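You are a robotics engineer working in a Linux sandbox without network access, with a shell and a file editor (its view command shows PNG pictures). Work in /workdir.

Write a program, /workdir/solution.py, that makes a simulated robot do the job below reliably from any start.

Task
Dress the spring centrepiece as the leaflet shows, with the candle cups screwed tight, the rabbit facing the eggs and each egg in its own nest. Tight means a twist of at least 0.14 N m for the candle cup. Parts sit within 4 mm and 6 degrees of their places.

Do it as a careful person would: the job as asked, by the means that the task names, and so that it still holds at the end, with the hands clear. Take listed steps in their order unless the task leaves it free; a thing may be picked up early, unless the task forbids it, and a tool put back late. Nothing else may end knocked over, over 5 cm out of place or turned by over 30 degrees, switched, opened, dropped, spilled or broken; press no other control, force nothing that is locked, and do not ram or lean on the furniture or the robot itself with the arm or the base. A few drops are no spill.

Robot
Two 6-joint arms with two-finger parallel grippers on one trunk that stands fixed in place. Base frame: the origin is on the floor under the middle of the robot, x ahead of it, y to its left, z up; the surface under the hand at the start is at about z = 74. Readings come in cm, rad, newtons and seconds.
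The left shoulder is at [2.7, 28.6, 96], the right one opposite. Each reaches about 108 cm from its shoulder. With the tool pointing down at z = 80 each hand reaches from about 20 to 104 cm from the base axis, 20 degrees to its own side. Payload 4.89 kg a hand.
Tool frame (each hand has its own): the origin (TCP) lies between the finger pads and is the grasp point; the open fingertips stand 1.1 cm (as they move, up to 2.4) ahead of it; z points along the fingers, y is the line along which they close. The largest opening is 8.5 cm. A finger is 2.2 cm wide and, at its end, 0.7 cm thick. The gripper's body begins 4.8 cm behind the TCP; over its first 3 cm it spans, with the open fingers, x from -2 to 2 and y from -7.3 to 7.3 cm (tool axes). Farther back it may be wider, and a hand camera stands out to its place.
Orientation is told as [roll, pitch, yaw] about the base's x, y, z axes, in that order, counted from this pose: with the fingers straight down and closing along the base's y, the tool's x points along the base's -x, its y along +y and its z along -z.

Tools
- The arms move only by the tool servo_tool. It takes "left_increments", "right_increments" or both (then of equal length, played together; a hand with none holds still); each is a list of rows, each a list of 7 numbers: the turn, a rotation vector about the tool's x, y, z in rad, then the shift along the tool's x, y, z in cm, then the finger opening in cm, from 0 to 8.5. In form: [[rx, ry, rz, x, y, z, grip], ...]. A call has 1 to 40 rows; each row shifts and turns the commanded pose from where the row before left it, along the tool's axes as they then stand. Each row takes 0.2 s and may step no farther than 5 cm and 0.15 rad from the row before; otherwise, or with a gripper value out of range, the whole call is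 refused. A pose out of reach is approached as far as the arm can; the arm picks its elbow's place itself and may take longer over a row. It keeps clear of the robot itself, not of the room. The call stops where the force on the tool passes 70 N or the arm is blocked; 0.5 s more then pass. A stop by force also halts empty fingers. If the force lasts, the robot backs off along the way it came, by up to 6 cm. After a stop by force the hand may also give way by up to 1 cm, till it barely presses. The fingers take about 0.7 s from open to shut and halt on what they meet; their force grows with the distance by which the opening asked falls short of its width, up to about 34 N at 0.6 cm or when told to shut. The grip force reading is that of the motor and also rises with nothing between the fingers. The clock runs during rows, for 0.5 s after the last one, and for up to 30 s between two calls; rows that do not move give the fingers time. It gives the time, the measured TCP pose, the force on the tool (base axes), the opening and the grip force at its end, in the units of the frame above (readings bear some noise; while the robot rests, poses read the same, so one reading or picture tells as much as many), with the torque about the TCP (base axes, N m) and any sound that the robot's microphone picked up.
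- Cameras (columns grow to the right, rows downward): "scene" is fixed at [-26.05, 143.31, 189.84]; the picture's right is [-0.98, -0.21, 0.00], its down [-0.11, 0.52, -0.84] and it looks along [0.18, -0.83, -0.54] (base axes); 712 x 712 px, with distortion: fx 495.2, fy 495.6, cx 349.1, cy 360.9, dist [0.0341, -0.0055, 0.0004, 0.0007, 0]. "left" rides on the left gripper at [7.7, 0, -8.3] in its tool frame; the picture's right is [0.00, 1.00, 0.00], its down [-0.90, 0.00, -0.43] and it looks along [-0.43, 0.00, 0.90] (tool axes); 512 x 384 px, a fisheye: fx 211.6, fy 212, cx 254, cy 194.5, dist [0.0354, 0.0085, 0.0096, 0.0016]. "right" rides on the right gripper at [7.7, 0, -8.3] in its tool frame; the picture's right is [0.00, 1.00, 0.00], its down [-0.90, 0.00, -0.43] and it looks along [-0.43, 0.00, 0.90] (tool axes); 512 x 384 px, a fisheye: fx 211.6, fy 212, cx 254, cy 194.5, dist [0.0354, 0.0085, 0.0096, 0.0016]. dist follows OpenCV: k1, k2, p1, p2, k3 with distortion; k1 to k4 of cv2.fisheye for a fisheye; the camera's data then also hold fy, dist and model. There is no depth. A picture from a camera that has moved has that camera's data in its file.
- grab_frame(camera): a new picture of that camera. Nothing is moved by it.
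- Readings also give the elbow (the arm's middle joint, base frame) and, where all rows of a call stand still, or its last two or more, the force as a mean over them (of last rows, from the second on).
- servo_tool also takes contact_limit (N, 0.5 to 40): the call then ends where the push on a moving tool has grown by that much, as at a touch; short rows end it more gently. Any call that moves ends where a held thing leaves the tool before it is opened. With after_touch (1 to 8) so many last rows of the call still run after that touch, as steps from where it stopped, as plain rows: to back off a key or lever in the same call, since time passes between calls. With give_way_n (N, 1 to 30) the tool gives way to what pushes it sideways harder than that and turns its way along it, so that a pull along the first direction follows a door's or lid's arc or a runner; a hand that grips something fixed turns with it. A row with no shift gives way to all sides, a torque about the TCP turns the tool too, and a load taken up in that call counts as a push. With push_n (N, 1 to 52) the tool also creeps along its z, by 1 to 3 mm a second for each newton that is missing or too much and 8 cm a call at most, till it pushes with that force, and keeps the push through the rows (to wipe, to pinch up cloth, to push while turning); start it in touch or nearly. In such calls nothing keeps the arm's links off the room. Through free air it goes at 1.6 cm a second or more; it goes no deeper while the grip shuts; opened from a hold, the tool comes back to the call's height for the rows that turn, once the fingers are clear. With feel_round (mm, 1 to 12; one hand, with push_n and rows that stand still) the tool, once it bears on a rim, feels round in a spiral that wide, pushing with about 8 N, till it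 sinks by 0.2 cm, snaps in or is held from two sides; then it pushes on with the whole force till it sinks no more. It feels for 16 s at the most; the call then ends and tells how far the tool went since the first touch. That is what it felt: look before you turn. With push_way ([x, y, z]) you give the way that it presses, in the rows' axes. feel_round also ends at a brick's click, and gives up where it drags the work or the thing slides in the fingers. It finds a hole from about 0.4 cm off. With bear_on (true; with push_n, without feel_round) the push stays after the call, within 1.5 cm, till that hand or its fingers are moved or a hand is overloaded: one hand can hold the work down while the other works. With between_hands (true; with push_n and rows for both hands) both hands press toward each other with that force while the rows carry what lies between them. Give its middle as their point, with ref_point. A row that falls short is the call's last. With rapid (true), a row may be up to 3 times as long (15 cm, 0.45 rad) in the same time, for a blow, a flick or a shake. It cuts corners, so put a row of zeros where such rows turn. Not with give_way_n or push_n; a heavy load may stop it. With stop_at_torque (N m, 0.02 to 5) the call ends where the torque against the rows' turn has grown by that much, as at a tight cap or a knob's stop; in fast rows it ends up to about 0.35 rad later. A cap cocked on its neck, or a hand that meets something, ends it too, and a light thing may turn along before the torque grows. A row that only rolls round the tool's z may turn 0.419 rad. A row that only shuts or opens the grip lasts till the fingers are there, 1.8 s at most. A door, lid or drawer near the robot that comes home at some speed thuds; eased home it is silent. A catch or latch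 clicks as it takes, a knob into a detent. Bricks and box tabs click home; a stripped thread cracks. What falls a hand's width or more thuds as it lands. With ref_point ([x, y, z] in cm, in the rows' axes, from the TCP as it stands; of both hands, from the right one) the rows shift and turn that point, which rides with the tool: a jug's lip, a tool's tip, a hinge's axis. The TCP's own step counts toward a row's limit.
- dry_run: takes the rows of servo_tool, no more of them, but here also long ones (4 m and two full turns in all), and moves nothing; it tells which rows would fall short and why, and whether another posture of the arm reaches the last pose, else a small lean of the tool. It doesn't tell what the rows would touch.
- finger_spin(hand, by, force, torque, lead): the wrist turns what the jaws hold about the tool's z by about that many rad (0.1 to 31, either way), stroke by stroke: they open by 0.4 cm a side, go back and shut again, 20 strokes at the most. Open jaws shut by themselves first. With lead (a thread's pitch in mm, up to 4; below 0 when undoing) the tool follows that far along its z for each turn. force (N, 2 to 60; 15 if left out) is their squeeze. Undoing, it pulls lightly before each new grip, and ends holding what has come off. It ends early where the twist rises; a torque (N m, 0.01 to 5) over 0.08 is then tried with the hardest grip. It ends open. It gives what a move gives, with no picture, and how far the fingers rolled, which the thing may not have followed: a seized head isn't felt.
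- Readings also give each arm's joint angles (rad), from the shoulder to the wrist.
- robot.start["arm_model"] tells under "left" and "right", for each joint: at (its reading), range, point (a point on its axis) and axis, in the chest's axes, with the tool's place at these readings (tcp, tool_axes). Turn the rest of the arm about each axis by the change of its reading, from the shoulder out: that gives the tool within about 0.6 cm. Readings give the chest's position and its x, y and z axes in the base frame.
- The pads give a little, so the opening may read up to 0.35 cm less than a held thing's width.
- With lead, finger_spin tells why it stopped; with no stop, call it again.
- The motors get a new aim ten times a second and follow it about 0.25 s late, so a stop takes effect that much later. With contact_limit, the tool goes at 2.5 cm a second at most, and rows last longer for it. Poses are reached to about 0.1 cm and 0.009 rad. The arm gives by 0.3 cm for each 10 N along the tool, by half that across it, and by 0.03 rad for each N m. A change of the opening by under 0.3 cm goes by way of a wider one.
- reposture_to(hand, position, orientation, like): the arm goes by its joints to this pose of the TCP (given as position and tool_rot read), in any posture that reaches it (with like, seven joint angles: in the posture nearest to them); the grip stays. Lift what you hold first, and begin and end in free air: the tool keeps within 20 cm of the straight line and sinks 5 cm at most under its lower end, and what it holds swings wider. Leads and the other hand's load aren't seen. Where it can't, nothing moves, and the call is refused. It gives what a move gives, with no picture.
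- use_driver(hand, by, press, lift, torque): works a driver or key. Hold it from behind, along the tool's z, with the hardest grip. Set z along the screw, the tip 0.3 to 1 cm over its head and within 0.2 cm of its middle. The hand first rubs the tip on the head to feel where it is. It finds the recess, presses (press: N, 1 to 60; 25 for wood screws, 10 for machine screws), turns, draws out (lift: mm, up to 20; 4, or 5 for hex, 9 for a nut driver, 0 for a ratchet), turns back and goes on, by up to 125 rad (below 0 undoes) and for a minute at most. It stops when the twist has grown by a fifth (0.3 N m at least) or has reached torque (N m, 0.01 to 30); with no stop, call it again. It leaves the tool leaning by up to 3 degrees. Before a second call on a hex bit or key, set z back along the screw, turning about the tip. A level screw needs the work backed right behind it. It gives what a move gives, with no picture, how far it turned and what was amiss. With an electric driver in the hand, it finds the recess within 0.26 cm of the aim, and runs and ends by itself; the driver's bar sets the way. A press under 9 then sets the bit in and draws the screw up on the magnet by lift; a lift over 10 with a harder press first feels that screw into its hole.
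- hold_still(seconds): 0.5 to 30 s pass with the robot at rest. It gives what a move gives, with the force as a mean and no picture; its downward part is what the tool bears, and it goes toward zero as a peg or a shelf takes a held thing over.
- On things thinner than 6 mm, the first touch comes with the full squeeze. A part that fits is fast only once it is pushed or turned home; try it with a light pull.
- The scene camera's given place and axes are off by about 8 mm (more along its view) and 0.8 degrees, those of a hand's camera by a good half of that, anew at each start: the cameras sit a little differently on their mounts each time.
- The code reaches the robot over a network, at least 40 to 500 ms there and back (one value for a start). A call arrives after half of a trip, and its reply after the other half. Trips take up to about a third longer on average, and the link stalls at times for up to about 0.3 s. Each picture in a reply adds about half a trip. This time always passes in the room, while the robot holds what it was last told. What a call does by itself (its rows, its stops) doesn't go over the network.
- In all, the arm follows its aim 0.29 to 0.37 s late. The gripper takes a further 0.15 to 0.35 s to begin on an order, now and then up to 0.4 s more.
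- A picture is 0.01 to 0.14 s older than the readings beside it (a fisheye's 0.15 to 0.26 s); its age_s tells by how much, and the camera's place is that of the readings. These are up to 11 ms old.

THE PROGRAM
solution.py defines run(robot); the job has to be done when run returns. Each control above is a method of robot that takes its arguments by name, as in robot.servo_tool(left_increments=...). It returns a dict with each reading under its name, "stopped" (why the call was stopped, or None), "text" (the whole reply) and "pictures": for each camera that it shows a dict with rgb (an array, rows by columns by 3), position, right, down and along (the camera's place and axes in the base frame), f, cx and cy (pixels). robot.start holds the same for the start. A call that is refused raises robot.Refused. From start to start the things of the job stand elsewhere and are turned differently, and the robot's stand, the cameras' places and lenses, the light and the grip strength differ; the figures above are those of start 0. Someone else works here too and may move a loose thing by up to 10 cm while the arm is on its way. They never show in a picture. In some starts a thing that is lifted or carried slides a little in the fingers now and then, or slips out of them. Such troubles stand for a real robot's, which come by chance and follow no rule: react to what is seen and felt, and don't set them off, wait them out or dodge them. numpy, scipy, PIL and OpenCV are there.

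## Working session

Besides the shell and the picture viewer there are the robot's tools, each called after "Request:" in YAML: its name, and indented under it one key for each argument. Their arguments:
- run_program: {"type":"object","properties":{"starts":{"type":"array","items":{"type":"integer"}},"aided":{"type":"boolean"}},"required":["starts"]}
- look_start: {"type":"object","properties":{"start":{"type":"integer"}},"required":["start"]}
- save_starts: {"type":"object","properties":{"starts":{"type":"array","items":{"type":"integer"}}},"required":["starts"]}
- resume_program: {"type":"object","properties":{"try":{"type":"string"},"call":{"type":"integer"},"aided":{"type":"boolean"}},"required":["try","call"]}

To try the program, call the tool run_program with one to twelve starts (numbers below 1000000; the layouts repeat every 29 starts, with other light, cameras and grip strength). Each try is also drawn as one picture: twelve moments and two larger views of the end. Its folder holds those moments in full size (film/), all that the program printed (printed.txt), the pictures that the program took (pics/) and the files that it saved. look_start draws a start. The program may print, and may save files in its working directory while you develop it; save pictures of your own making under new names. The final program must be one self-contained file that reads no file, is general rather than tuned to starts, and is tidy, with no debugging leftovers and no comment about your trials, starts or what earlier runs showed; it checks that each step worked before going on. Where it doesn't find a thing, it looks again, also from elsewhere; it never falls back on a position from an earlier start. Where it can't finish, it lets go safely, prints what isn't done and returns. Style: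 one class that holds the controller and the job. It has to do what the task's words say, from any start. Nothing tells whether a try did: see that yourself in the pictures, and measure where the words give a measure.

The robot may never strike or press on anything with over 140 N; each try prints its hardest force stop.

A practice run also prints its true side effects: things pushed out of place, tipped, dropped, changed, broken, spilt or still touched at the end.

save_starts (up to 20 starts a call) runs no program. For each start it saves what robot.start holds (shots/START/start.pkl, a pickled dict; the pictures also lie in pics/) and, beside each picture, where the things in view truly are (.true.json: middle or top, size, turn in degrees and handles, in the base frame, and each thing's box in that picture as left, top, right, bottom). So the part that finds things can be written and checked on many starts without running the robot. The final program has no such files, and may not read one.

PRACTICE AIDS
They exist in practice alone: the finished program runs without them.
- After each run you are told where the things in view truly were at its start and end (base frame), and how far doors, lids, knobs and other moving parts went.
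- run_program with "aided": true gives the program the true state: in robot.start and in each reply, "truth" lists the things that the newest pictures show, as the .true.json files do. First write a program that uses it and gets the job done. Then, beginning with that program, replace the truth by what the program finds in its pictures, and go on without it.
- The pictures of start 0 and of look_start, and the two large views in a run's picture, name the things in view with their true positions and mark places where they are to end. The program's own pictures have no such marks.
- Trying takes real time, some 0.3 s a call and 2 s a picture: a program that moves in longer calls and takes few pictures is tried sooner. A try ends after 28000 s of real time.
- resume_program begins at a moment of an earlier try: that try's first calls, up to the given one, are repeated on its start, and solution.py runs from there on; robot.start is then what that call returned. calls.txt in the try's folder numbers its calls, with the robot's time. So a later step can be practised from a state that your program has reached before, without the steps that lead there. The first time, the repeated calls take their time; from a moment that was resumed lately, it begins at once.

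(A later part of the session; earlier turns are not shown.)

View /workdir/dev/a.png

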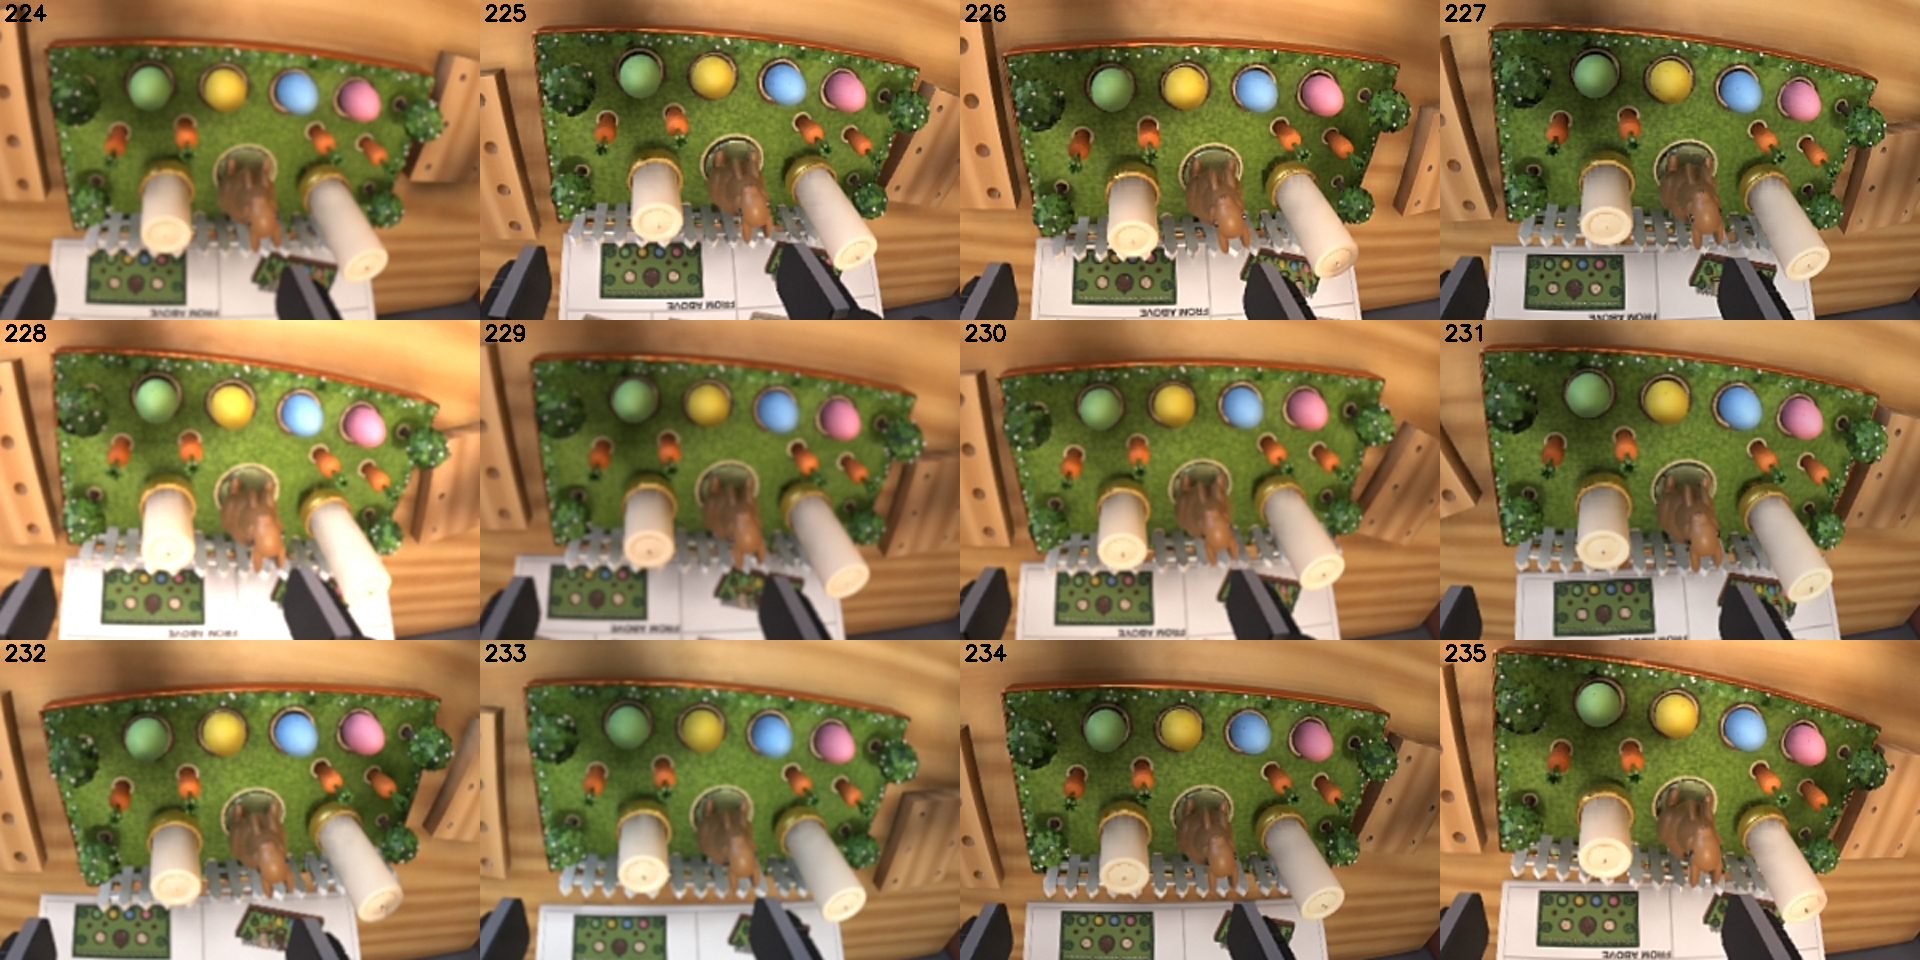

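Request:
run_program:
  starts: [236,237,238,239,240,241,242,243,244,245,246,247]

```text
start 236: the program ran to its end; ended at 1116 s after 495 calls; force stops 0; side effects: none; picture: runs/039_start236/film.png
truly, at the start (base frame, cm): moss bed middle [64.2, -16.4, 76.0], turned -88.0 degrees; picket fence middle [50.9, 11.6, 78.7], turned -94.0 degrees; picket fence middle [56.4, 11.2, 78.7], turned -94.0 degrees; picket fence middle [61.9, 10.8, 78.7], turned -94.0 degrees; wooden carrot middle [54.5, -41.0, 78.5], turned -90.0 degrees; boxwood ball middle [44.8, -55.0, 75.8], turned -146.0 degrees; wooden carrot middle [59.7, -41.0, 78.5], turned -90.0 degrees; boxwood ball middle [79.9, -51.0, 75.8], turned 102.0 degrees; wooden carrot middle [64.9, -41.0, 78.5], turned -90.0 degrees; boxwood ball middle [40.5, -44.8, 75.8], turned 168.0 degrees; wooden carrot middle [70.1, -41.0, 78.5], turned -90.0 degrees; boxwood ball middle [64.3, -57.8, 75.8], turned 18.0 degrees; wooden egg middle [46.2, -18.7, 76.4], turned 38.0 degrees; wooden egg middle [47.8, -43.5, 76.4], turned 49.0 degrees; wooden egg middle [53.1, -55.8, 76.4], turned -161.0 degrees; wooden egg middle [46.9, -32.9, 76.4], turned -45.0 degrees
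truly, at the end (base frame, cm): moss bed middle [64.2, -16.4, 76.0], turned -88.0 degrees; picket fence middle [71.7, -5.1, 78.9], turned -88.0 degrees; picket fence middle [72.4, -27.1, 78.9], turned 92.0 degrees; picket fence middle [72.1, -16.1, 78.9], turned -88.0 degrees; wooden carrot middle [61.9, -4.2, 78.7], turned -73.0 degrees; boxwood ball middle [57.9, -31.4, 78.8], turned 150.0 degrees; wooden carrot middle [61.2, -10.3, 78.7], turned -73.0 degrees; boxwood ball middle [57.1, -1.7, 78.8], turned 79.0 degrees; wooden carrot middle [61.6, -22.8, 78.7], turned -73.0 degrees; boxwood ball middle [67.4, -1.3, 78.8], turned 132.0 degrees; wooden carrot middle [62.8, -28.4, 78.8], turned -58.0 degrees; boxwood ball middle [68.2, -31.1, 78.8], turned 61.0 degrees; wooden egg middle [57.4, -7.2, 78.1], turned 107.0 degrees; wooden egg middle [57.6, -13.4, 78.1], turned 65.0 degrees; wooden egg middle [57.8, -19.7, 78.1], turned -130.0 degrees; wooden egg middle [57.9, -26.0, 78.1], turned 47.0 degrees
The centrepiece is dressed.

start 237: the program ran to its end; ended at 1219 s after 544 calls; force stops 0; side effects: none; picture: runs/039_start237/film.png
truly, at the start (base frame, cm): moss bed middle [76.5, -13.5, 76.0], turned -91.0 degrees; picket fence middle [75.8, 20.5, 78.7], turned -116.0 degrees; picket fence middle [80.8, 18.1, 78.7], turned -116.0 degrees; picket fence middle [85.7, 15.7, 78.7], turned -116.0 degrees; wooden carrot middle [69.5, -36.0, 78.5], turned -90.0 degrees; boxwood ball middle [64.3, -45.0, 75.8], turned -134.0 degrees; wooden carrot middle [74.7, -36.0, 78.5], turned -90.0 degrees; boxwood ball middle [73.8, -50.3, 75.8], turned -135.0 degrees; wooden carrot middle [79.9, -36.0, 78.5], turned -90.0 degrees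; boxwood ball middle [63.5, -54.8, 75.7], turned 16.0 degrees; wooden carrot middle [85.1, -36.0, 78.5], turned -90.0 degrees; boxwood ball middle [95.5, -43.4, 75.8], turned -128.0 degrees; wooden egg middle [57.7, -24.9, 76.4], turned -104.0 degrees; wooden egg middle [81.6, -50.3, 76.4], turned -59.0 degrees; wooden egg middle [60.2, -39.4, 76.4], turned 87.0 degrees; wooden egg middle [60.3, -3.7, 76.4], turned -13.0 degrees
truly, at the end (base frame, cm): moss bed middle [76.4, -13.5, 76.0], turned -91.0 degrees; picket fence middle [84.0, -24.7, 78.9], turned -91.0 degrees; picket fence middle [84.3, -13.7, 78.9], turned -92.0 degrees; picket fence middle [84.6, -2.7, 78.9], turned 89.0 degrees; wooden carrot middle [74.7, -1.2, 78.7], turned -92.0 degrees; boxwood ball middle [69.5, -28.2, 78.8], turned -10.0 degrees; wooden carrot middle [73.8, -7.2, 78.7], turned -91.0 degrees; boxwood ball middle [80.3, 1.4, 78.8], turned 119.0 degrees; wooden carrot middle [73.5, -19.7, 78.7], turned -91.0 degrees; boxwood ball middle [79.7, -28.6, 78.8], turned 73.0 degrees; wooden carrot middle [74.0, -25.6, 78.7], turned -77.0 degrees; boxwood ball middle [70.1, 1.6, 78.8], turned 88.0 degrees; wooden egg middle [70.2, -3.9, 78.1], turned -16.0 degrees; wooden egg middle [69.8, -10.1, 78.1], turned -16.0 degrees; wooden egg middle [69.8, -16.4, 78.1], turned 84.0 degrees; wooden egg middle [69.6, -22.7, 78.1], turned 45.0 degrees
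The centrepiece is dressed.

start 238: the program ran to its end; ended at 1113 s after 499 calls; force stops 0; side effects: none; picture: runs/039_start238/film.png
truly, at the start (base frame, cm): moss bed middle [77.7, -12.6, 76.0], turned -95.0 degrees; picket fence middle [78.0, 15.6, 78.7], turned -82.0 degrees; picket fence middle [83.5, 16.3, 78.7], turned -82.0 degrees; picket fence middle [88.9, 17.1, 78.7], turned -82.0 degrees; wooden carrot middle [69.5, -36.0, 78.5], turned -90.0 degrees; boxwood ball middle [91.2, -43.4, 75.8], turned -3.0 degrees; wooden carrot middle [74.7, -36.0, 78.5], turned -90.0 degrees; boxwood ball middle [58.0, -26.2, 75.8], turned 168.0 degrees; wooden carrot middle [79.9, -36.0, 78.5], turned -90.0 degrees; boxwood ball middle [82.6, -46.3, 75.8], turned 85.0 degrees; wooden carrot middle [85.1, -36.0, 78.5], turned -90.0 degrees; boxwood ball middle [71.8, -53.2, 75.8], turned 115.0 degrees; wooden egg middle [59.1, -45.0, 76.4], turned -93.0 degrees; wooden egg middle [58.7, -36.4, 76.4], turned 180.0 degrees; wooden egg middle [63.7, -53.9, 76.4], turned 100.0 degrees; wooden egg middle [61.8, -8.4, 76.4], turned -36.0 degrees
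truly, at the end (base frame, cm): moss bed middle [77.7, -12.6, 76.0], turned -95.0 degrees; picket fence middle [84.6, -24.2, 78.9], turned -95.0 degrees; picket fence middle [85.6, -13.3, 78.9], turned -94.0 degrees; picket fence middle [86.4, -2.3, 78.9], turned -95.0 degrees; wooden carrot middle [76.7, -0.3, 78.7], turned -94.0 degrees; boxwood ball middle [72.3, 2.7, 78.8], turned 115.0 degrees; wooden carrot middle [75.3, -6.2, 78.7], turned -95.0 degrees; boxwood ball middle [82.3, 2.0, 78.8], turned 115.0 degrees; wooden carrot middle [74.4, -18.7, 78.7], turned -94.0 degrees; boxwood ball middle [69.9, -27.0, 78.8], turned 85.0 degrees; wooden carrot middle [74.8, -24.7, 78.7], turned -80.0 degrees; boxwood ball middle [80.0, -27.7, 78.8], turned 56.0 degrees; wooden egg middle [71.7, -2.6, 78.1], turned 9.0 degrees; wooden egg middle [71.2, -9.1, 78.1], turned -139.0 degrees; wooden egg middle [70.9, -15.2, 78.1], turned 127.0 degrees; wooden egg middle [70.3, -21.5, 78.1], turned 35.0 degrees
The centrepiece is dressed.

start 239: the program ran to its end; ended at 1346 s after 498 calls; force stops 0; side effects: none; picture: runs/039_start239/film.png
truly, at the start (base frame, cm): moss bed middle [69.8, -7.6, 76.0], turned -90.0 degrees; picket fence middle [59.2, 25.1, 78.7], turned -86.0 degrees; picket fence middle [64.7, 25.5, 78.7], turned -86.0 degrees; picket fence middle [70.2, 25.8, 78.7], turned -86.0 degrees; wooden carrot middle [64.1, -30.6, 78.5], turned -88.0 degrees; boxwood ball middle [64.3, -36.6, 78.6], turned -88.0 degrees; wooden carrot middle [69.3, -30.5, 78.5], turned -88.0 degrees; boxwood ball middle [94.6, -39.8, 75.8], turned 104.0 degrees; wooden carrot middle [74.5, -30.3, 78.5], turned -88.0 degrees; boxwood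 ball middle [78.4, -39.6, 76.6], turned 12.0 degrees; wooden carrot middle [79.7, -30.2, 78.5], turned -88.0 degrees; boxwood ball middle [59.1, -52.7, 75.8], turned 1.0 degrees; wooden egg middle [66.1, -48.6, 76.4], turned -75.0 degrees; wooden egg middle [52.6, -40.3, 76.4], turned -104.0 degrees; wooden egg middle [53.3, -29.6, 76.4], turned 98.0 degrees; wooden egg middle [54.6, -13.7, 76.4], turned -16.0 degrees
truly, at the end (base frame, cm): moss bed middle [69.7, -7.6, 76.0], turned -90.0 degrees; picket fence middle [77.6, -18.6, 78.9], turned -91.0 degrees; picket fence middle [77.7, -7.7, 78.9], turned -90.0 degrees; picket fence middle [77.6, 3.4, 78.9], turned -90.0 degrees; wooden carrot middle [67.0, -1.4, 78.7], turned -44.0 degrees; boxwood ball middle [73.3, 7.3, 78.8], turned -45.0 degrees; wooden carrot middle [67.8, 4.6, 78.7], turned -88.0 degrees; boxwood ball middle [63.0, -22.4, 78.8], turned 119.0 degrees; wooden carrot middle [67.0, -13.8, 78.7], turned -89.0 degrees; boxwood ball middle [63.2, 7.3, 78.8], turned 150.0 degrees; wooden carrot middle [67.7, -19.8, 78.7], turned -74.0 degrees; boxwood ball middle [73.2, -22.5, 78.8], turned 57.0 degrees; wooden egg middle [63.3, 1.8, 78.1], turned 23.0 degrees; wooden egg middle [63.3, -4.4, 78.1], turned -60.0 degrees; wooden egg middle [63.1, -10.6, 78.1], turned 99.0 degrees; wooden egg middle [63.1, -17.0, 78.1], turned 58.0 degrees
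The centrepiece is dressed.

start 240: the program ran to its end; ended at 1303 s after 537 calls; force stops 0; side effects: none; picture: runs/039_start240/film.png
truly, at the start (base frame, cm): moss bed middle [64.0, -1.4, 76.0], turned -87.0 degrees; picket fence middle [58.8, 26.2, 78.7], turned -92.0 degrees; picket fence middle [64.3, 26.0, 78.7], turned -92.0 degrees; picket fence middle [69.8, 25.8, 78.7], turned -92.0 degrees; wooden carrot middle [54.5, -26.0, 78.5], turned -90.0 degrees; boxwood ball middle [82.4, -28.5, 75.8], turned -174.0 degrees; wooden carrot middle [59.7, -26.0, 78.5], turned -90.0 degrees; boxwood ball middle [57.9, -35.8, 75.8], turned 76.0 degrees; wooden carrot middle [64.9, -26.0, 78.5], turned -90.0 degrees; boxwood ball middle [79.0, -40.8, 75.8], turned 99.0 degrees; wooden carrot middle [70.1, -26.0, 78.5], turned -90.0 degrees; boxwood ball middle [62.3, -44.8, 75.8], turned 133.0 degrees; wooden egg middle [48.4, -35.9, 76.4], turned -47.0 degrees; wooden egg middle [47.6, -46.0, 76.4], turned 90.0 degrees; wooden egg middle [45.2, -20.9, 76.4], turned -120.0 degrees; wooden egg middle [45.7, 8.5, 76.4], turned -127.0 degrees
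truly, at the end (base frame, cm): moss bed middle [64.0, -1.4, 76.0], turned -87.0 degrees; picket fence middle [72.5, -11.9, 78.9], turned -87.0 degrees; picket fence middle [71.8, -0.9, 78.9], turned -87.0 degrees; picket fence middle [71.2, 10.1, 78.9], turned -87.0 degrees; wooden carrot middle [61.3, 10.7, 78.7], turned -86.0 degrees; boxwood ball middle [56.5, 13.1, 78.8], turned 152.0 degrees; wooden carrot middle [60.9, 4.7, 78.7], turned -86.0 degrees; boxwood ball middle [58.3, -16.6, 78.8], turned 86.0 degrees; wooden carrot middle [61.6, -7.8, 78.7], turned -87.0 degrees; boxwood ball middle [68.3, -16.0, 78.8], turned 16.0 degrees; wooden carrot middle [62.7, -13.6, 78.7], turned -72.0 degrees; boxwood ball middle [66.6, 13.8, 78.8], turned 123.0 degrees; wooden egg middle [56.8, 7.7, 78.1], turned 61.0 degrees; wooden egg middle [57.2, 1.4, 78.1], turned 154.0 degrees; wooden egg middle [57.7, -4.9, 78.1], turned -131.0 degrees; wooden egg middle [57.8, -11.0, 78.1], turned -168.0 degrees
The centrepiece is dressed.

start 241: the program ran to its end; ended at 1177 s after 487 calls; force stops 0; side effects: none; picture: runs/039_start241/film.png
truly, at the start (base frame, cm): moss bed middle [60.8, -6.6, 76.0], turned -90.0 degrees; picket fence middle [54.5, 23.1, 78.7], turned -96.0 degrees; picket fence middle [60.0, 22.5, 78.7], turned -96.0 degrees; picket fence middle [65.5, 22.0, 78.7], turned -96.0 degrees; wooden carrot middle [54.6, -30.7, 78.5], turned -88.0 degrees; boxwood ball middle [51.1, -36.4, 75.7], turned -15.0 degrees; wooden carrot middle [59.8, -30.5, 78.5], turned -88.0 degrees; boxwood ball middle [44.6, -21.5, 75.8], turned -70.0 degrees; wooden carrot middle [65.0, -30.2, 78.5], turned -88.0 degrees; boxwood ball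 middle [51.6, -47.0, 75.8], turned 125.0 degrees; wooden carrot middle [70.2, -30.0, 78.5], turned -88.0 degrees; boxwood ball middle [82.7, -43.8, 75.8], turned -5.0 degrees; wooden egg middle [57.6, -55.2, 76.4], turned -123.0 degrees; wooden egg middle [44.4, -12.6, 76.4], turned -169.0 degrees; wooden egg middle [71.1, -44.2, 76.4], turned -86.0 degrees; wooden egg middle [42.5, -1.6, 76.4], turned 168.0 degrees
truly, at the end (base frame, cm): moss bed middle [60.8, -6.7, 76.0], turned -90.0 degrees; picket fence middle [68.7, -6.7, 78.9], turned -90.0 degrees; picket fence middle [68.7, -17.6, 78.9], turned -90.0 degrees; picket fence middle [68.7, 4.4, 78.9], turned -90.0 degrees; wooden carrot middle [58.7, 5.6, 78.7], turned -87.0 degrees; boxwood ball middle [53.9, -21.6, 78.8], turned -165.0 degrees; wooden carrot middle [58.0, -0.4, 78.7], turned -87.0 degrees; boxwood ball middle [54.2, 8.4, 78.8], turned 180.0 degrees; wooden carrot middle [57.9, -12.9, 78.7], turned -87.0 degrees; boxwood ball middle [64.3, -21.6, 78.8], turned 72.0 degrees; wooden carrot middle [58.8, -18.8, 78.7], turned -72.0 degrees; boxwood ball middle [64.2, 8.2, 78.8], turned 66.0 degrees; wooden egg middle [53.9, 2.7, 78.1], turned -14.0 degrees; wooden egg middle [54.1, -3.5, 78.1], turned -154.0 degrees; wooden egg middle [54.1, -9.7, 78.1], turned -74.0 degrees; wooden egg middle [54.2, -16.0, 78.1], turned -134.0 degrees
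The centrepiece is dressed.

start 242: the program ran to its end; ended at 1107 s after 500 calls; force stops 0; side effects: none; picture: runs/039_start242/film.png
truly, at the start (base frame, cm): moss bed middle [73.9, -1.6, 76.0], turned -87.0 degrees; picket fence middle [69.5, 25.4, 78.7], turned -82.0 degrees; picket fence middle [74.9, 26.2, 78.7], turned -82.0 degrees; picket fence middle [80.4, 26.9, 78.7], turned -82.0 degrees; wooden carrot middle [64.5, -26.0, 78.5], turned -90.0 degrees; boxwood ball middle [73.9, -44.9, 75.8], turned 23.0 degrees; wooden carrot middle [69.7, -26.0, 78.5], turned -90.0 degrees; boxwood ball middle [95.5, -34.9, 75.8], turned 99.0 degrees; wooden carrot middle [74.9, -26.0, 78.5], turned -90.0 degrees; boxwood ball middle [65.8, -40.4, 75.8], turned 150.0 degrees; wooden carrot middle [80.1, -26.0, 78.5], turned -90.0 degrees; boxwood ball middle [54.4, -34.0, 75.8], turned -92.0 degrees; wooden egg middle [57.3, -47.1, 76.4], turned -3.0 degrees; wooden egg middle [58.5, -24.9, 76.4], turned -98.0 degrees; wooden egg middle [53.2, -14.2, 76.4], turned 57.0 degrees; wooden egg middle [53.7, 8.3, 76.4], turned -179.0 degrees
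truly, at the end (base frame, cm): moss bed middle [73.9, -1.6, 76.0], turned -87.0 degrees; picket fence middle [82.4, -12.2, 78.9], turned -87.0 degrees; picket fence middle [81.8, -1.3, 78.9], turned -87.0 degrees; picket fence middle [81.2, 9.7, 78.9], turned -87.0 degrees; wooden carrot middle [71.2, 10.4, 78.7], turned -88.0 degrees; boxwood ball middle [78.2, -16.3, 78.8], turned 63.0 degrees; wooden carrot middle [70.8, 4.5, 78.7], turned -87.0 degrees; boxwood ball middle [66.5, 12.9, 78.8], turned 52.0 degrees; wooden carrot middle [71.4, -7.9, 78.7], turned -87.0 degrees; boxwood ball middle [76.8, 13.5, 78.8], turned 123.0 degrees; wooden carrot middle [72.5, -13.9, 78.7], turned -72.0 degrees; boxwood ball middle [67.9, -17.0, 78.8], turned -71.0 degrees; wooden egg middle [67.0, 7.5, 78.1], turned 106.0 degrees; wooden egg middle [67.2, 1.1, 78.1], turned -63.0 degrees; wooden egg middle [67.6, -5.2, 78.1], turned 45.0 degrees; wooden egg middle [67.7, -11.3, 78.1], turned 108.0 degrees
The centrepiece is dressed.

start 243: the program ran to its end; ended at 1362 s after 542 calls; force stops 0; side effects: none; picture: runs/039_start243/film.png
truly, at the start (base frame, cm): moss bed middle [71.6, 2.3, 76.0], turned -88.0 degrees; picket fence middle [68.1, 32.5, 78.7], turned -89.0 degrees; picket fence middle [73.6, 32.6, 78.7], turned -89.0 degrees; picket fence middle [79.1, 32.7, 78.7], turned -89.0 degrees; wooden carrot middle [64.5, -21.0, 78.5], turned -90.0 degrees; boxwood ball middle [68.9, -33.4, 75.8], turned -90.0 degrees; wooden carrot middle [69.7, -21.0, 78.5], turned -90.0 degrees; boxwood ball middle [53.8, -23.4, 75.8], turned -47.0 degrees; wooden carrot middle [74.9, -21.0, 78.5], turned -90.0 degrees; boxwood ball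 middle [85.5, -34.7, 75.8], turned -110.0 degrees; wooden carrot middle [80.1, -21.0, 78.5], turned -90.0 degrees; boxwood ball middle [88.9, -20.2, 75.8], turned 130.0 degrees; wooden egg middle [56.1, 3.5, 76.4], turned 117.0 degrees; wooden egg middle [70.8, -40.7, 76.4], turned 45.0 degrees; wooden egg middle [53.2, -2.8, 76.4], turned -44.0 degrees; wooden egg middle [54.2, -11.8, 76.4], turned -142.0 degrees
truly, at the end (base frame, cm): moss bed middle [71.5, 2.3, 76.0], turned -88.0 degrees; picket fence middle [79.7, -8.5, 78.9], turned -88.0 degrees; picket fence middle [79.4, 2.5, 78.9], turned 92.0 degrees; picket fence middle [79.1, 13.5, 78.9], turned 92.0 degrees; wooden carrot middle [69.1, 14.5, 78.7], turned -69.0 degrees; boxwood ball middle [74.6, 17.3, 78.8], turned 122.0 degrees; wooden carrot middle [68.6, 8.5, 78.7], turned -88.0 degrees; boxwood ball middle [64.4, 17.0, 78.8], turned 49.0 degrees; wooden carrot middle [68.9, -4.0, 78.7], turned -89.0 degrees; boxwood ball middle [75.4, -12.5, 78.8], turned 61.0 degrees; wooden carrot middle [69.9, -9.9, 78.7], turned -74.0 degrees; boxwood ball middle [65.6, -12.7, 78.8], turned 31.0 degrees; wooden egg middle [64.5, 11.5, 78.1], turned 59.0 degrees; wooden egg middle [64.9, 5.3, 78.1], turned 92.0 degrees; wooden egg middle [65.1, -1.0, 78.1], turned -73.0 degrees; wooden egg middle [65.2, -7.2, 78.1], turned -66.0 degrees
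The centrepiece is dressed.

start 244: the program ran to its end; ended at 1302 s after 553 calls; force stops 0; side effects: none; picture: runs/039_start244/film.png
truly, at the start (base frame, cm): moss bed middle [68.8, -0.9, 76.0], turned -93.0 degrees; picket fence middle [71.2, 26.1, 78.7], turned -91.0 degrees; picket fence middle [76.7, 26.0, 78.7], turned -91.0 degrees; picket fence middle [82.2, 25.8, 78.7], turned -91.0 degrees; wooden carrot middle [63.6, -24.8, 78.5], turned -91.0 degrees; boxwood ball middle [62.0, -44.3, 75.8], turned -151.0 degrees; wooden carrot middle [68.7, -24.9, 78.5], turned -91.0 degrees; boxwood ball middle [84.5, -6.5, 75.8], turned 169.0 degrees; wooden carrot middle [73.9, -25.0, 78.5], turned -91.0 degrees; boxwood ball middle [83.2, -30.0, 77.2], turned 99.0 degrees; wooden carrot middle [79.1, -25.1, 78.5], turned -91.0 degrees; boxwood ball middle [90.5, -36.7, 75.8], turned 97.0 degrees; wooden egg middle [50.7, -17.8, 76.4], turned 68.0 degrees; wooden egg middle [70.5, -42.3, 76.4], turned 41.0 degrees; wooden egg middle [77.1, -40.5, 76.4], turned 68.0 degrees; wooden egg middle [52.4, -6.7, 76.4], turned 2.0 degrees
truly, at the end (base frame, cm): moss bed middle [68.7, -1.0, 76.0], turned -93.0 degrees; picket fence middle [76.0, -12.3, 78.9], turned -93.0 degrees; picket fence middle [76.7, -1.4, 78.9], turned -93.0 degrees; picket fence middle [77.1, 9.6, 78.9], turned -93.0 degrees; wooden carrot middle [67.4, 11.2, 78.7], turned -94.0 degrees; boxwood ball middle [73.1, 13.9, 78.8], turned 116.0 degrees; wooden carrot middle [66.2, 5.4, 78.7], turned -93.0 degrees; boxwood ball middle [62.9, 14.3, 78.8], turned 72.0 degrees; wooden carrot middle [65.7, -7.0, 78.7], turned -94.0 degrees; boxwood ball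 middle [61.4, -15.6, 78.8], turned 103.0 degrees; wooden carrot middle [66.1, -13.0, 78.7], turned -80.0 degrees; boxwood ball middle [71.5, -16.0, 78.8], turned 12.0 degrees; wooden egg middle [62.6, 8.6, 78.1], turned 140.0 degrees; wooden egg middle [62.2, 2.5, 78.1], turned 83.0 degrees; wooden egg middle [62.2, -3.8, 78.1], turned 79.0 degrees; wooden egg middle [61.6, -9.9, 78.1], turned 66.0 degrees
Trouble: the fingers missed the tall candle.
The centrepiece is dressed.

start 245: the program ran to its end; ended at 1194 s after 487 calls; force stops 0; side effects: none; picture: runs/039_start245/film.png
truly, at the start (base frame, cm): moss bed middle [72.3, -8.0, 76.0], turned -94.0 degrees; picket fence middle [72.2, 22.5, 78.7], turned -103.0 degrees; picket fence middle [77.6, 21.3, 78.7], turned -103.0 degrees; picket fence middle [82.9, 20.1, 78.7], turned -103.0 degrees; wooden carrot middle [64.5, -31.0, 78.5], turned -90.0 degrees; boxwood ball middle [54.4, -19.4, 75.8], turned 58.0 degrees; wooden carrot middle [69.7, -31.0, 78.5], turned -90.0 degrees; boxwood ball middle [69.8, -43.9, 75.8], turned 7.0 degrees; wooden carrot middle [74.9, -31.0, 78.5], turned -90.0 degrees; boxwood ball middle [73.0, -41.0, 77.2], turned 30.0 degrees; wooden carrot middle [80.1, -31.0, 78.5], turned -90.0 degrees; boxwood ball middle [84.7, -46.2, 75.8], turned -90.0 degrees; wooden egg middle [53.1, -29.9, 76.4], turned 149.0 degrees; wooden egg middle [87.7, -36.8, 76.4], turned -177.0 degrees; wooden egg middle [57.3, -36.1, 76.4], turned -81.0 degrees; wooden egg middle [63.2, -48.5, 76.4], turned 10.0 degrees
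truly, at the end (base frame, cm): moss bed middle [72.3, -8.0, 76.0], turned -94.0 degrees; picket fence middle [79.4, -19.5, 78.9], turned -94.0 degrees; picket fence middle [80.1, -8.6, 78.9], turned 86.0 degrees; picket fence middle [80.9, 2.4, 78.9], turned 86.0 degrees; wooden carrot middle [71.2, 4.3, 78.7], turned -94.0 degrees; boxwood ball middle [76.8, 6.6, 78.8], turned 116.0 degrees; wooden carrot middle [70.0, -1.6, 78.7], turned -94.0 degrees; boxwood ball middle [74.7, -23.1, 78.8], turned 101.0 degrees; wooden carrot middle [69.1, -14.0, 78.7], turned -94.0 degrees; boxwood ball middle [64.6, -22.4, 78.8], turned 86.0 degrees; wooden carrot middle [69.4, -20.0, 78.7], turned -79.0 degrees; boxwood ball middle [66.8, 7.3, 78.8], turned 130.0 degrees; wooden egg middle [66.4, 1.9, 78.1], turned -125.0 degrees; wooden egg middle [65.8, -4.4, 78.1], turned -150.0 degrees; wooden egg middle [65.4, -10.7, 78.1], turned -70.0 degrees; wooden egg middle [65.0, -16.9, 78.1], turned 111.0 degrees
The centrepiece is dressed.

start 246: the program ran to its end; ended at 1222 s after 506 calls; force stops 0; side effects: none; picture: runs/039_start246/film.png
truly, at the start (base frame, cm): moss bed middle [68.2, -17.2, 76.0], turned -94.0 degrees; picket fence middle [65.3, 15.0, 78.7], turned -90.0 degrees; picket fence middle [70.8, 15.0, 78.7], turned -90.0 degrees; picket fence middle [76.3, 15.0, 78.7], turned -90.0 degrees; wooden carrot middle [59.5, -41.0, 78.5], turned -90.0 degrees; boxwood ball middle [65.2, -57.6, 75.8], turned -117.0 degrees; wooden carrot middle [64.7, -41.0, 78.5], turned -90.0 degrees; boxwood ball middle [44.7, -51.6, 75.8], turned -127.0 degrees; wooden carrot middle [69.9, -41.0, 78.5], turned -90.0 degrees; boxwood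 ball middle [55.4, -59.0, 75.8], turned 155.0 degrees; wooden carrot middle [75.1, -41.0, 78.5], turned -90.0 degrees; boxwood ball middle [52.4, -44.3, 75.7], turned -134.0 degrees; wooden egg middle [45.3, -33.8, 76.4], turned 55.0 degrees; wooden egg middle [48.1, -27.3, 76.4], turned -37.0 degrees; wooden egg middle [79.4, -55.7, 76.4], turned -161.0 degrees; wooden egg middle [52.3, -35.4, 76.4], turned -28.0 degrees
truly, at the end (base frame, cm): moss bed middle [68.1, -17.2, 76.0], turned -94.0 degrees; picket fence middle [75.2, -28.7, 78.9], turned -94.0 degrees; picket fence middle [76.0, -17.7, 78.9], turned -94.0 degrees; picket fence middle [76.8, -6.7, 78.9], turned -94.0 degrees; wooden carrot middle [67.3, -4.9, 78.8], turned -72.0 degrees; boxwood ball middle [70.6, -32.2, 78.8], turned 57.0 degrees; wooden carrot middle [65.8, -10.8, 78.7], turned -79.0 degrees; boxwood ball middle [60.6, -31.7, 78.8], turned 27.0 degrees; wooden carrot middle [64.9, -23.1, 78.7], turned -79.0 degrees; boxwood ball middle [72.6, -2.5, 78.8], turned 41.0 degrees; wooden carrot middle [65.2, -29.2, 78.7], turned -64.0 degrees; boxwood ball middle [62.6, -1.9, 78.8], turned -17.0 degrees; wooden egg middle [62.3, -7.3, 78.1], turned 156.0 degrees; wooden egg middle [61.7, -13.7, 78.1], turned -11.0 degrees; wooden egg middle [61.4, -19.8, 78.1], turned -150.0 degrees; wooden egg middle [61.0, -26.1, 78.1], turned 72.0 degrees
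The centrepiece is dressed.

start 247: the program ran to its end; ended at 1101 s after 467 calls; force stops 0; side effects: none; picture: runs/039_start247/film.png
truly, at the start (base frame, cm): moss bed middle [69.2, -8.4, 76.0], turned -88.0 degrees; picket fence middle [67.4, 19.4, 78.7], turned -78.0 degrees; picket fence middle [72.8, 20.6, 78.7], turned -78.0 degrees; picket fence middle [78.2, 21.7, 78.7], turned -78.0 degrees; wooden carrot middle [59.5, -31.0, 78.5], turned -90.0 degrees; boxwood ball middle [52.3, -23.1, 75.8], turned 65.0 degrees; wooden carrot middle [64.7, -31.0, 78.5], turned -90.0 degrees; boxwood ball middle [57.0, -47.0, 75.8], turned 49.0 degrees; wooden carrot middle [69.9, -31.0, 78.5], turned -90.0 degrees; boxwood ball middle [80.5, -44.0, 75.8], turned -71.0 degrees; wooden carrot middle [75.1, -31.0, 78.5], turned -90.0 degrees; boxwood ball middle [50.7, -34.9, 75.8], turned -148.0 degrees; wooden egg middle [65.0, -52.4, 76.4], turned -93.0 degrees; wooden egg middle [50.8, -14.8, 76.4], turned -26.0 degrees; wooden egg middle [55.0, -55.9, 76.4], turned -40.0 degrees; wooden egg middle [50.2, -6.8, 76.4], turned 141.0 degrees
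truly, at the end (base frame, cm): moss bed middle [69.1, -8.4, 76.0], turned -88.0 degrees; picket fence middle [77.3, -19.2, 78.9], turned -89.0 degrees; picket fence middle [77.0, -8.2, 78.9], turned -89.0 degrees; picket fence middle [76.7, 2.8, 78.9], turned -88.0 degrees; wooden carrot middle [66.7, 3.7, 78.7], turned -89.0 degrees; boxwood ball middle [72.3, 6.7, 78.8], turned 122.0 degrees; wooden carrot middle [66.1, -2.2, 78.7], turned -88.0 degrees; boxwood ball middle [73.0, -23.2, 78.8], turned 61.0 degrees; wooden carrot middle [66.5, -14.7, 78.7], turned -89.0 degrees; boxwood ball middle [62.8, -23.5, 78.8], turned 106.0 degrees; wooden carrot middle [67.3, -20.7, 78.7], turned -74.0 degrees; boxwood ball middle [62.1, 6.3, 78.8], turned 121.0 degrees; wooden egg middle [62.3, 0.8, 78.1], turned 29.0 degrees; wooden egg middle [62.4, -5.5, 78.1], turned -10.0 degrees; wooden egg middle [62.5, -11.8, 78.1], turned -9.0 degrees; wooden egg middle [62.8, -17.9, 78.1], turned -158.0 degrees
The centrepiece is dressed.
```

Request:
run_program:
  starts: [248,249,250,251,252]

```text
start 248: the program ran to its end; ended at 1127 s after 477 calls; force stops 0; side effects: none; picture: runs/040_start248/film.png
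truly, at the start (base frame, cm): moss bed middle [61.9, 3.1, 76.0], turned -91.0 degrees; picket fence middle [59.8, 30.5, 78.7], turned -94.0 degrees; picket fence middle [65.2, 30.1, 78.7], turned -94.0 degrees; picket fence middle [70.7, 29.8, 78.7], turned -94.0 degrees; wooden carrot middle [55.4, -20.5, 78.5], turned -92.0 degrees; boxwood ball middle [42.7, -22.0, 75.8], turned -176.0 degrees; wooden carrot middle [60.6, -20.6, 78.5], turned -92.0 degrees; boxwood ball middle [50.7, -42.6, 75.8], turned -127.0 degrees; wooden carrot middle [65.8, -20.8, 78.5], turned -92.0 degrees; boxwood ball middle [85.3, -24.3, 75.8], turned -44.0 degrees; wooden carrot middle [71.0, -20.9, 78.5], turned -92.0 degrees; boxwood ball middle [75.1, -35.9, 75.8], turned 162.0 degrees; wooden egg middle [63.4, -42.7, 76.4], turned 88.0 degrees; wooden egg middle [43.9, -4.9, 76.4], turned 141.0 degrees; wooden egg middle [62.3, -33.4, 76.4], turned -34.0 degrees; wooden egg middle [47.7, -30.3, 76.4], turned 85.0 degrees
truly, at the end (base frame, cm): moss bed middle [61.8, 3.1, 76.0], turned -91.0 degrees; picket fence middle [69.5, -8.1, 78.9], turned 89.0 degrees; picket fence middle [69.7, 2.9, 78.9], turned 89.0 degrees; picket fence middle [70.0, 13.9, 78.9], turned 89.0 degrees; wooden carrot middle [60.1, 15.3, 78.7], turned -107.0 degrees; boxwood ball middle [65.6, 17.9, 78.8], turned 120.0 degrees; wooden carrot middle [59.2, 9.4, 78.7], turned -107.0 degrees; boxwood ball middle [54.9, -11.7, 78.8], turned -166.0 degrees; wooden carrot middle [58.9, -3.2, 78.7], turned -93.0 degrees; boxwood ball middle [65.2, -12.0, 78.8], turned 60.0 degrees; wooden carrot middle [59.6, -9.0, 78.7], turned -78.0 degrees; boxwood ball middle [55.6, 18.1, 78.8], turned 148.0 degrees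; wooden egg middle [55.4, 12.6, 78.1], turned -168.0 degrees; wooden egg middle [55.2, 6.4, 78.1], turned 139.0 degrees; wooden egg middle [55.2, 0.1, 78.1], turned -36.0 degrees; wooden egg middle [55.0, -6.1, 78.1], turned 174.0 degrees
The centrepiece is dressed.

start 249: the program ran to its end; ended at 1370 s after 497 calls; force stops 0; side effects: none; picture: runs/040_start249/film.png
truly, at the start (base frame, cm): moss bed middle [65.3, -17.5, 76.0], turned -88.0 degrees; picket fence middle [59.8, 11.0, 78.7], turned -90.0 degrees; picket fence middle [65.3, 11.0, 78.7], turned -90.0 degrees; picket fence middle [70.8, 11.0, 78.7], turned -90.0 degrees; wooden carrot middle [54.5, -41.0, 78.5], turned -90.0 degrees; boxwood ball middle [52.7, -63.5, 75.8], turned 166.0 degrees; wooden carrot middle [59.7, -41.0, 78.5], turned -90.0 degrees; boxwood ball middle [42.4, -32.3, 75.8], turned 168.0 degrees; wooden carrot middle [64.9, -41.0, 78.5], turned -90.0 degrees; boxwood ball middle [86.9, -44.4, 75.8], turned 119.0 degrees; wooden carrot middle [70.1, -41.0, 78.5], turned -90.0 degrees; boxwood ball middle [63.8, -57.1, 75.8], turned 66.0 degrees; wooden egg middle [70.5, -57.0, 76.4], turned 33.0 degrees; wooden egg middle [56.8, -54.8, 76.4], turned 141.0 degrees; wooden egg middle [41.8, -41.6, 76.4], turned 98.0 degrees; wooden egg middle [48.9, -24.4, 76.4], turned 43.0 degrees
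truly, at the end (base frame, cm): moss bed middle [65.3, -17.5, 76.0], turned -88.0 degrees; picket fence middle [73.7, -28.1, 78.9], turned 92.0 degrees; picket fence middle [73.1, -17.2, 78.9], turned -88.0 degrees; picket fence middle [72.7, -6.1, 78.9], turned -87.0 degrees; wooden carrot middle [62.8, -5.3, 78.7], turned -72.0 degrees; boxwood ball middle [69.6, -32.4, 78.8], turned 61.0 degrees; wooden carrot middle [62.3, -11.4, 78.7], turned -73.0 degrees; boxwood ball middle [68.4, -2.4, 78.8], turned 122.0 degrees; wooden carrot middle [62.8, -23.8, 78.7], turned -73.0 degrees; boxwood ball middle [58.3, -2.7, 78.8], turned 169.0 degrees; wooden carrot middle [63.8, -29.7, 78.7], turned -58.0 degrees; boxwood ball middle [59.3, -32.6, 78.8], turned -178.0 degrees; wooden egg middle [58.5, -8.5, 78.1], turned 157.0 degrees; wooden egg middle [58.5, -14.6, 78.1], turned 173.0 degrees; wooden egg middle [58.8, -20.9, 78.1], turned -154.0 degrees; wooden egg middle [59.2, -27.1, 78.1], turned -44.0 degrees
The centrepiece is dressed.

start 250: the program ran to its end; ended at 1131 s after 504 calls; force stops 0; side effects: none; picture: runs/040_start250/film.png
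truly, at the start (base frame, cm): moss bed middle [60.8, -2.0, 76.0], turned -90.0 degrees; picket fence middle [65.0, 27.1, 78.7], turned -88.0 degrees; picket fence middle [70.5, 27.2, 78.7], turned -88.0 degrees; picket fence middle [76.0, 27.4, 78.7], turned -88.0 degrees; wooden carrot middle [54.0, -25.8, 78.5], turned -87.0 degrees; boxwood ball middle [42.5, -36.1, 75.8], turned -7.0 degrees; wooden carrot middle [59.2, -25.5, 78.5], turned -87.0 degrees; boxwood ball middle [44.8, -45.5, 75.8], turned -68.0 degrees; wooden carrot middle [64.4, -25.3, 78.5], turned -87.0 degrees; boxwood ball middle [69.4, -41.3, 75.8], turned -144.0 degrees; wooden carrot middle [69.6, -25.0, 78.5], turned -87.0 degrees; boxwood ball middle [56.9, -46.8, 75.8], turned 91.0 degrees; wooden egg middle [45.0, -11.1, 76.4], turned -100.0 degrees; wooden egg middle [44.4, 1.6, 76.4], turned -9.0 degrees; wooden egg middle [47.4, -25.5, 76.4], turned 127.0 degrees; wooden egg middle [74.7, -13.2, 76.4], turned -33.0 degrees
truly, at the end (base frame, cm): moss bed middle [60.7, -2.0, 76.0], turned -90.0 degrees; picket fence middle [68.6, -13.0, 78.9], turned -90.0 degrees; picket fence middle [68.6, -2.0, 78.9], turned -90.0 degrees; picket fence middle [68.6, 9.0, 78.9], turned -90.0 degrees; wooden carrot middle [58.7, 10.2, 78.7], turned -86.0 degrees; boxwood ball middle [64.2, 12.9, 78.8], turned 109.0 degrees; wooden carrot middle [57.9, 4.3, 78.7], turned -86.0 degrees; boxwood ball middle [54.3, -16.9, 78.8], turned 76.0 degrees; wooden carrot middle [57.9, -8.2, 78.7], turned -86.0 degrees; boxwood ball middle [64.2, -16.8, 78.8], turned 76.0 degrees; wooden carrot middle [58.8, -14.2, 78.7], turned -71.0 degrees; boxwood ball middle [54.3, 13.1, 78.8], turned 136.0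 degrees; wooden egg middle [54.1, 7.6, 78.1], turned -40.0 degrees; wooden egg middle [53.9, 1.0, 78.1], turned 17.0 degrees; wooden egg middle [54.3, -5.2, 78.1], turned 128.0 degrees; wooden egg middle [54.0, -11.3, 78.1], turned 42.0 degrees
The centrepiece is dressed.

start 251: the program ran to its end; ended at 1172 s after 475 calls; force stops 0; side effects: none; picture: runs/040_start251/film.png
truly, at the start (base frame, cm): moss bed middle [77.1, -11.2, 76.0], turned -90.0 degrees; picket fence middle [77.2, 17.8, 78.7], turned -88.0 degrees; picket fence middle [82.7, 18.0, 78.7], turned -88.0 degrees; picket fence middle [88.2, 18.2, 78.7], turned -88.0 degrees; wooden carrot middle [70.9, -35.7, 78.5], turned -83.0 degrees; boxwood ball middle [66.2, -57.0, 75.8], turned 16.0 degrees; wooden carrot middle [76.1, -35.1, 78.5], turned -83.0 degrees; boxwood ball middle [98.0, -39.6, 75.8], turned 29.0 degrees; wooden carrot middle [81.3, -34.4, 78.5], turned -83.0 degrees; boxwood ball middle [68.0, -46.8, 75.8], turned -74.0 degrees; wooden carrot middle [86.4, -33.7, 78.5], turned -83.0 degrees; boxwood ball middle [81.1, -53.2, 75.8], turned -53.0 degrees; wooden egg middle [58.6, -42.8, 76.4], turned 172.0 degrees; wooden egg middle [61.2, -28.7, 76.4], turned 119.0 degrees; wooden egg middle [63.5, -35.4, 76.4], turned 99.0 degrees; wooden egg middle [60.8, -5.4, 76.4], turned 146.0 degrees
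truly, at the end (base frame, cm): moss bed middle [76.9, -11.3, 76.0], turned -91.0 degrees; picket fence middle [84.8, -22.3, 78.9], turned -91.0 degrees; picket fence middle [84.9, -0.4, 78.9], turned -91.0 degrees; picket fence middle [84.8, -11.4, 78.9], turned -90.0 degrees; wooden carrot middle [75.0, 0.9, 78.7], turned -83.0 degrees; boxwood ball middle [70.4, 3.7, 78.8], turned 119.0 degrees; wooden carrot middle [74.1, -5.0, 78.7], turned -82.0 degrees; boxwood ball middle [70.2, -26.1, 78.8], turned 118.0 degrees; wooden carrot middle [74.0, -17.4, 78.7], turned -83.0 degrees; boxwood ball middle [80.5, -26.4, 78.8], turned 59.0 degrees; wooden carrot middle [74.8, -23.4, 78.7], turned -68.0 degrees; boxwood ball middle [80.6, 3.6, 78.8], turned 119.0 degrees; wooden egg middle [70.4, -1.8, 78.1], turned -83.0 degrees; wooden egg middle [70.4, -8.0, 78.1], turned 148.0 degrees; wooden egg middle [70.3, -14.5, 78.1], turned 99.0 degrees; wooden egg middle [70.3, -20.6, 78.1], turned -139.0 degrees
The centrepiece is dressed.

start 252: the program ran to its end; ended at 1243 s after 527 calls; force stops 0; side effects: none; picture: runs/040_start252/film.png
truly, at the start (base frame, cm): moss bed middle [67.2, -7.7, 76.0], turned -90.0 degrees; picket fence middle [73.0, 20.8, 78.7], turned -89.0 degrees; picket fence middle [78.5, 20.9, 78.7], turned -89.0 degrees; picket fence middle [84.0, 21.0, 78.7], turned -89.0 degrees; wooden carrot middle [64.5, -31.0, 78.5], turned -90.0 degrees; boxwood ball middle [74.9, -46.3, 75.8], turned 26.0 degrees; wooden carrot middle [69.7, -31.0, 78.5], turned -90.0 degrees; boxwood ball middle [89.2, -36.8, 75.8], turned 128.0 degrees; wooden carrot middle [74.9, -31.0, 78.5], turned -90.0 degrees; boxwood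 ball middle [68.3, -43.5, 75.8], turned 91.0 degrees; wooden carrot middle [80.1, -31.0, 78.5], turned -90.0 degrees; boxwood ball middle [54.3, -32.2, 75.8], turned 100.0 degrees; wooden egg middle [54.3, -45.8, 76.4], turned 155.0 degrees; wooden egg middle [52.1, -7.3, 76.4], turned -38.0 degrees; wooden egg middle [65.7, -48.8, 76.4], turned -141.0 degrees; wooden egg middle [83.1, -24.3, 76.4], turned -114.0 degrees
truly, at the end (base frame, cm): moss bed middle [67.2, -7.6, 76.0], turned -90.0 degrees; picket fence middle [75.0, -18.6, 78.9], turned -90.0 degrees; picket fence middle [75.0, -7.7, 78.9], turned -90.0 degrees; picket fence middle [75.1, 3.4, 78.9], turned -90.0 degrees; wooden carrot middle [65.2, 4.5, 78.7], turned -91.0 degrees; boxwood ball middle [70.6, -22.5, 78.8], turned 38.0 degrees; wooden carrot middle [64.4, -1.3, 78.7], turned -90.0 degrees; boxwood ball middle [60.5, -22.5, 78.8], turned 120.0 degrees; wooden carrot middle [64.3, -13.8, 78.7], turned -90.0 degrees; boxwood ball middle [60.6, 7.3, 78.8], turned 155.0 degrees; wooden carrot middle [65.2, -19.8, 78.7], turned -75.0 degrees; boxwood ball middle [70.9, 7.4, 78.8], turned 120.0 degrees; wooden egg middle [60.7, 2.0, 78.1], turned -104.0 degrees; wooden egg middle [60.4, -4.4, 78.1], turned 46.0 degrees; wooden egg middle [60.5, -10.7, 78.1], turned -126.0 degrees; wooden egg middle [60.7, -16.8, 78.1], turned -15.0 degrees
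Trouble: the fingers missed the blue egg.
Trouble: the fingers missed the blue egg.
The centrepiece is dressed.
```

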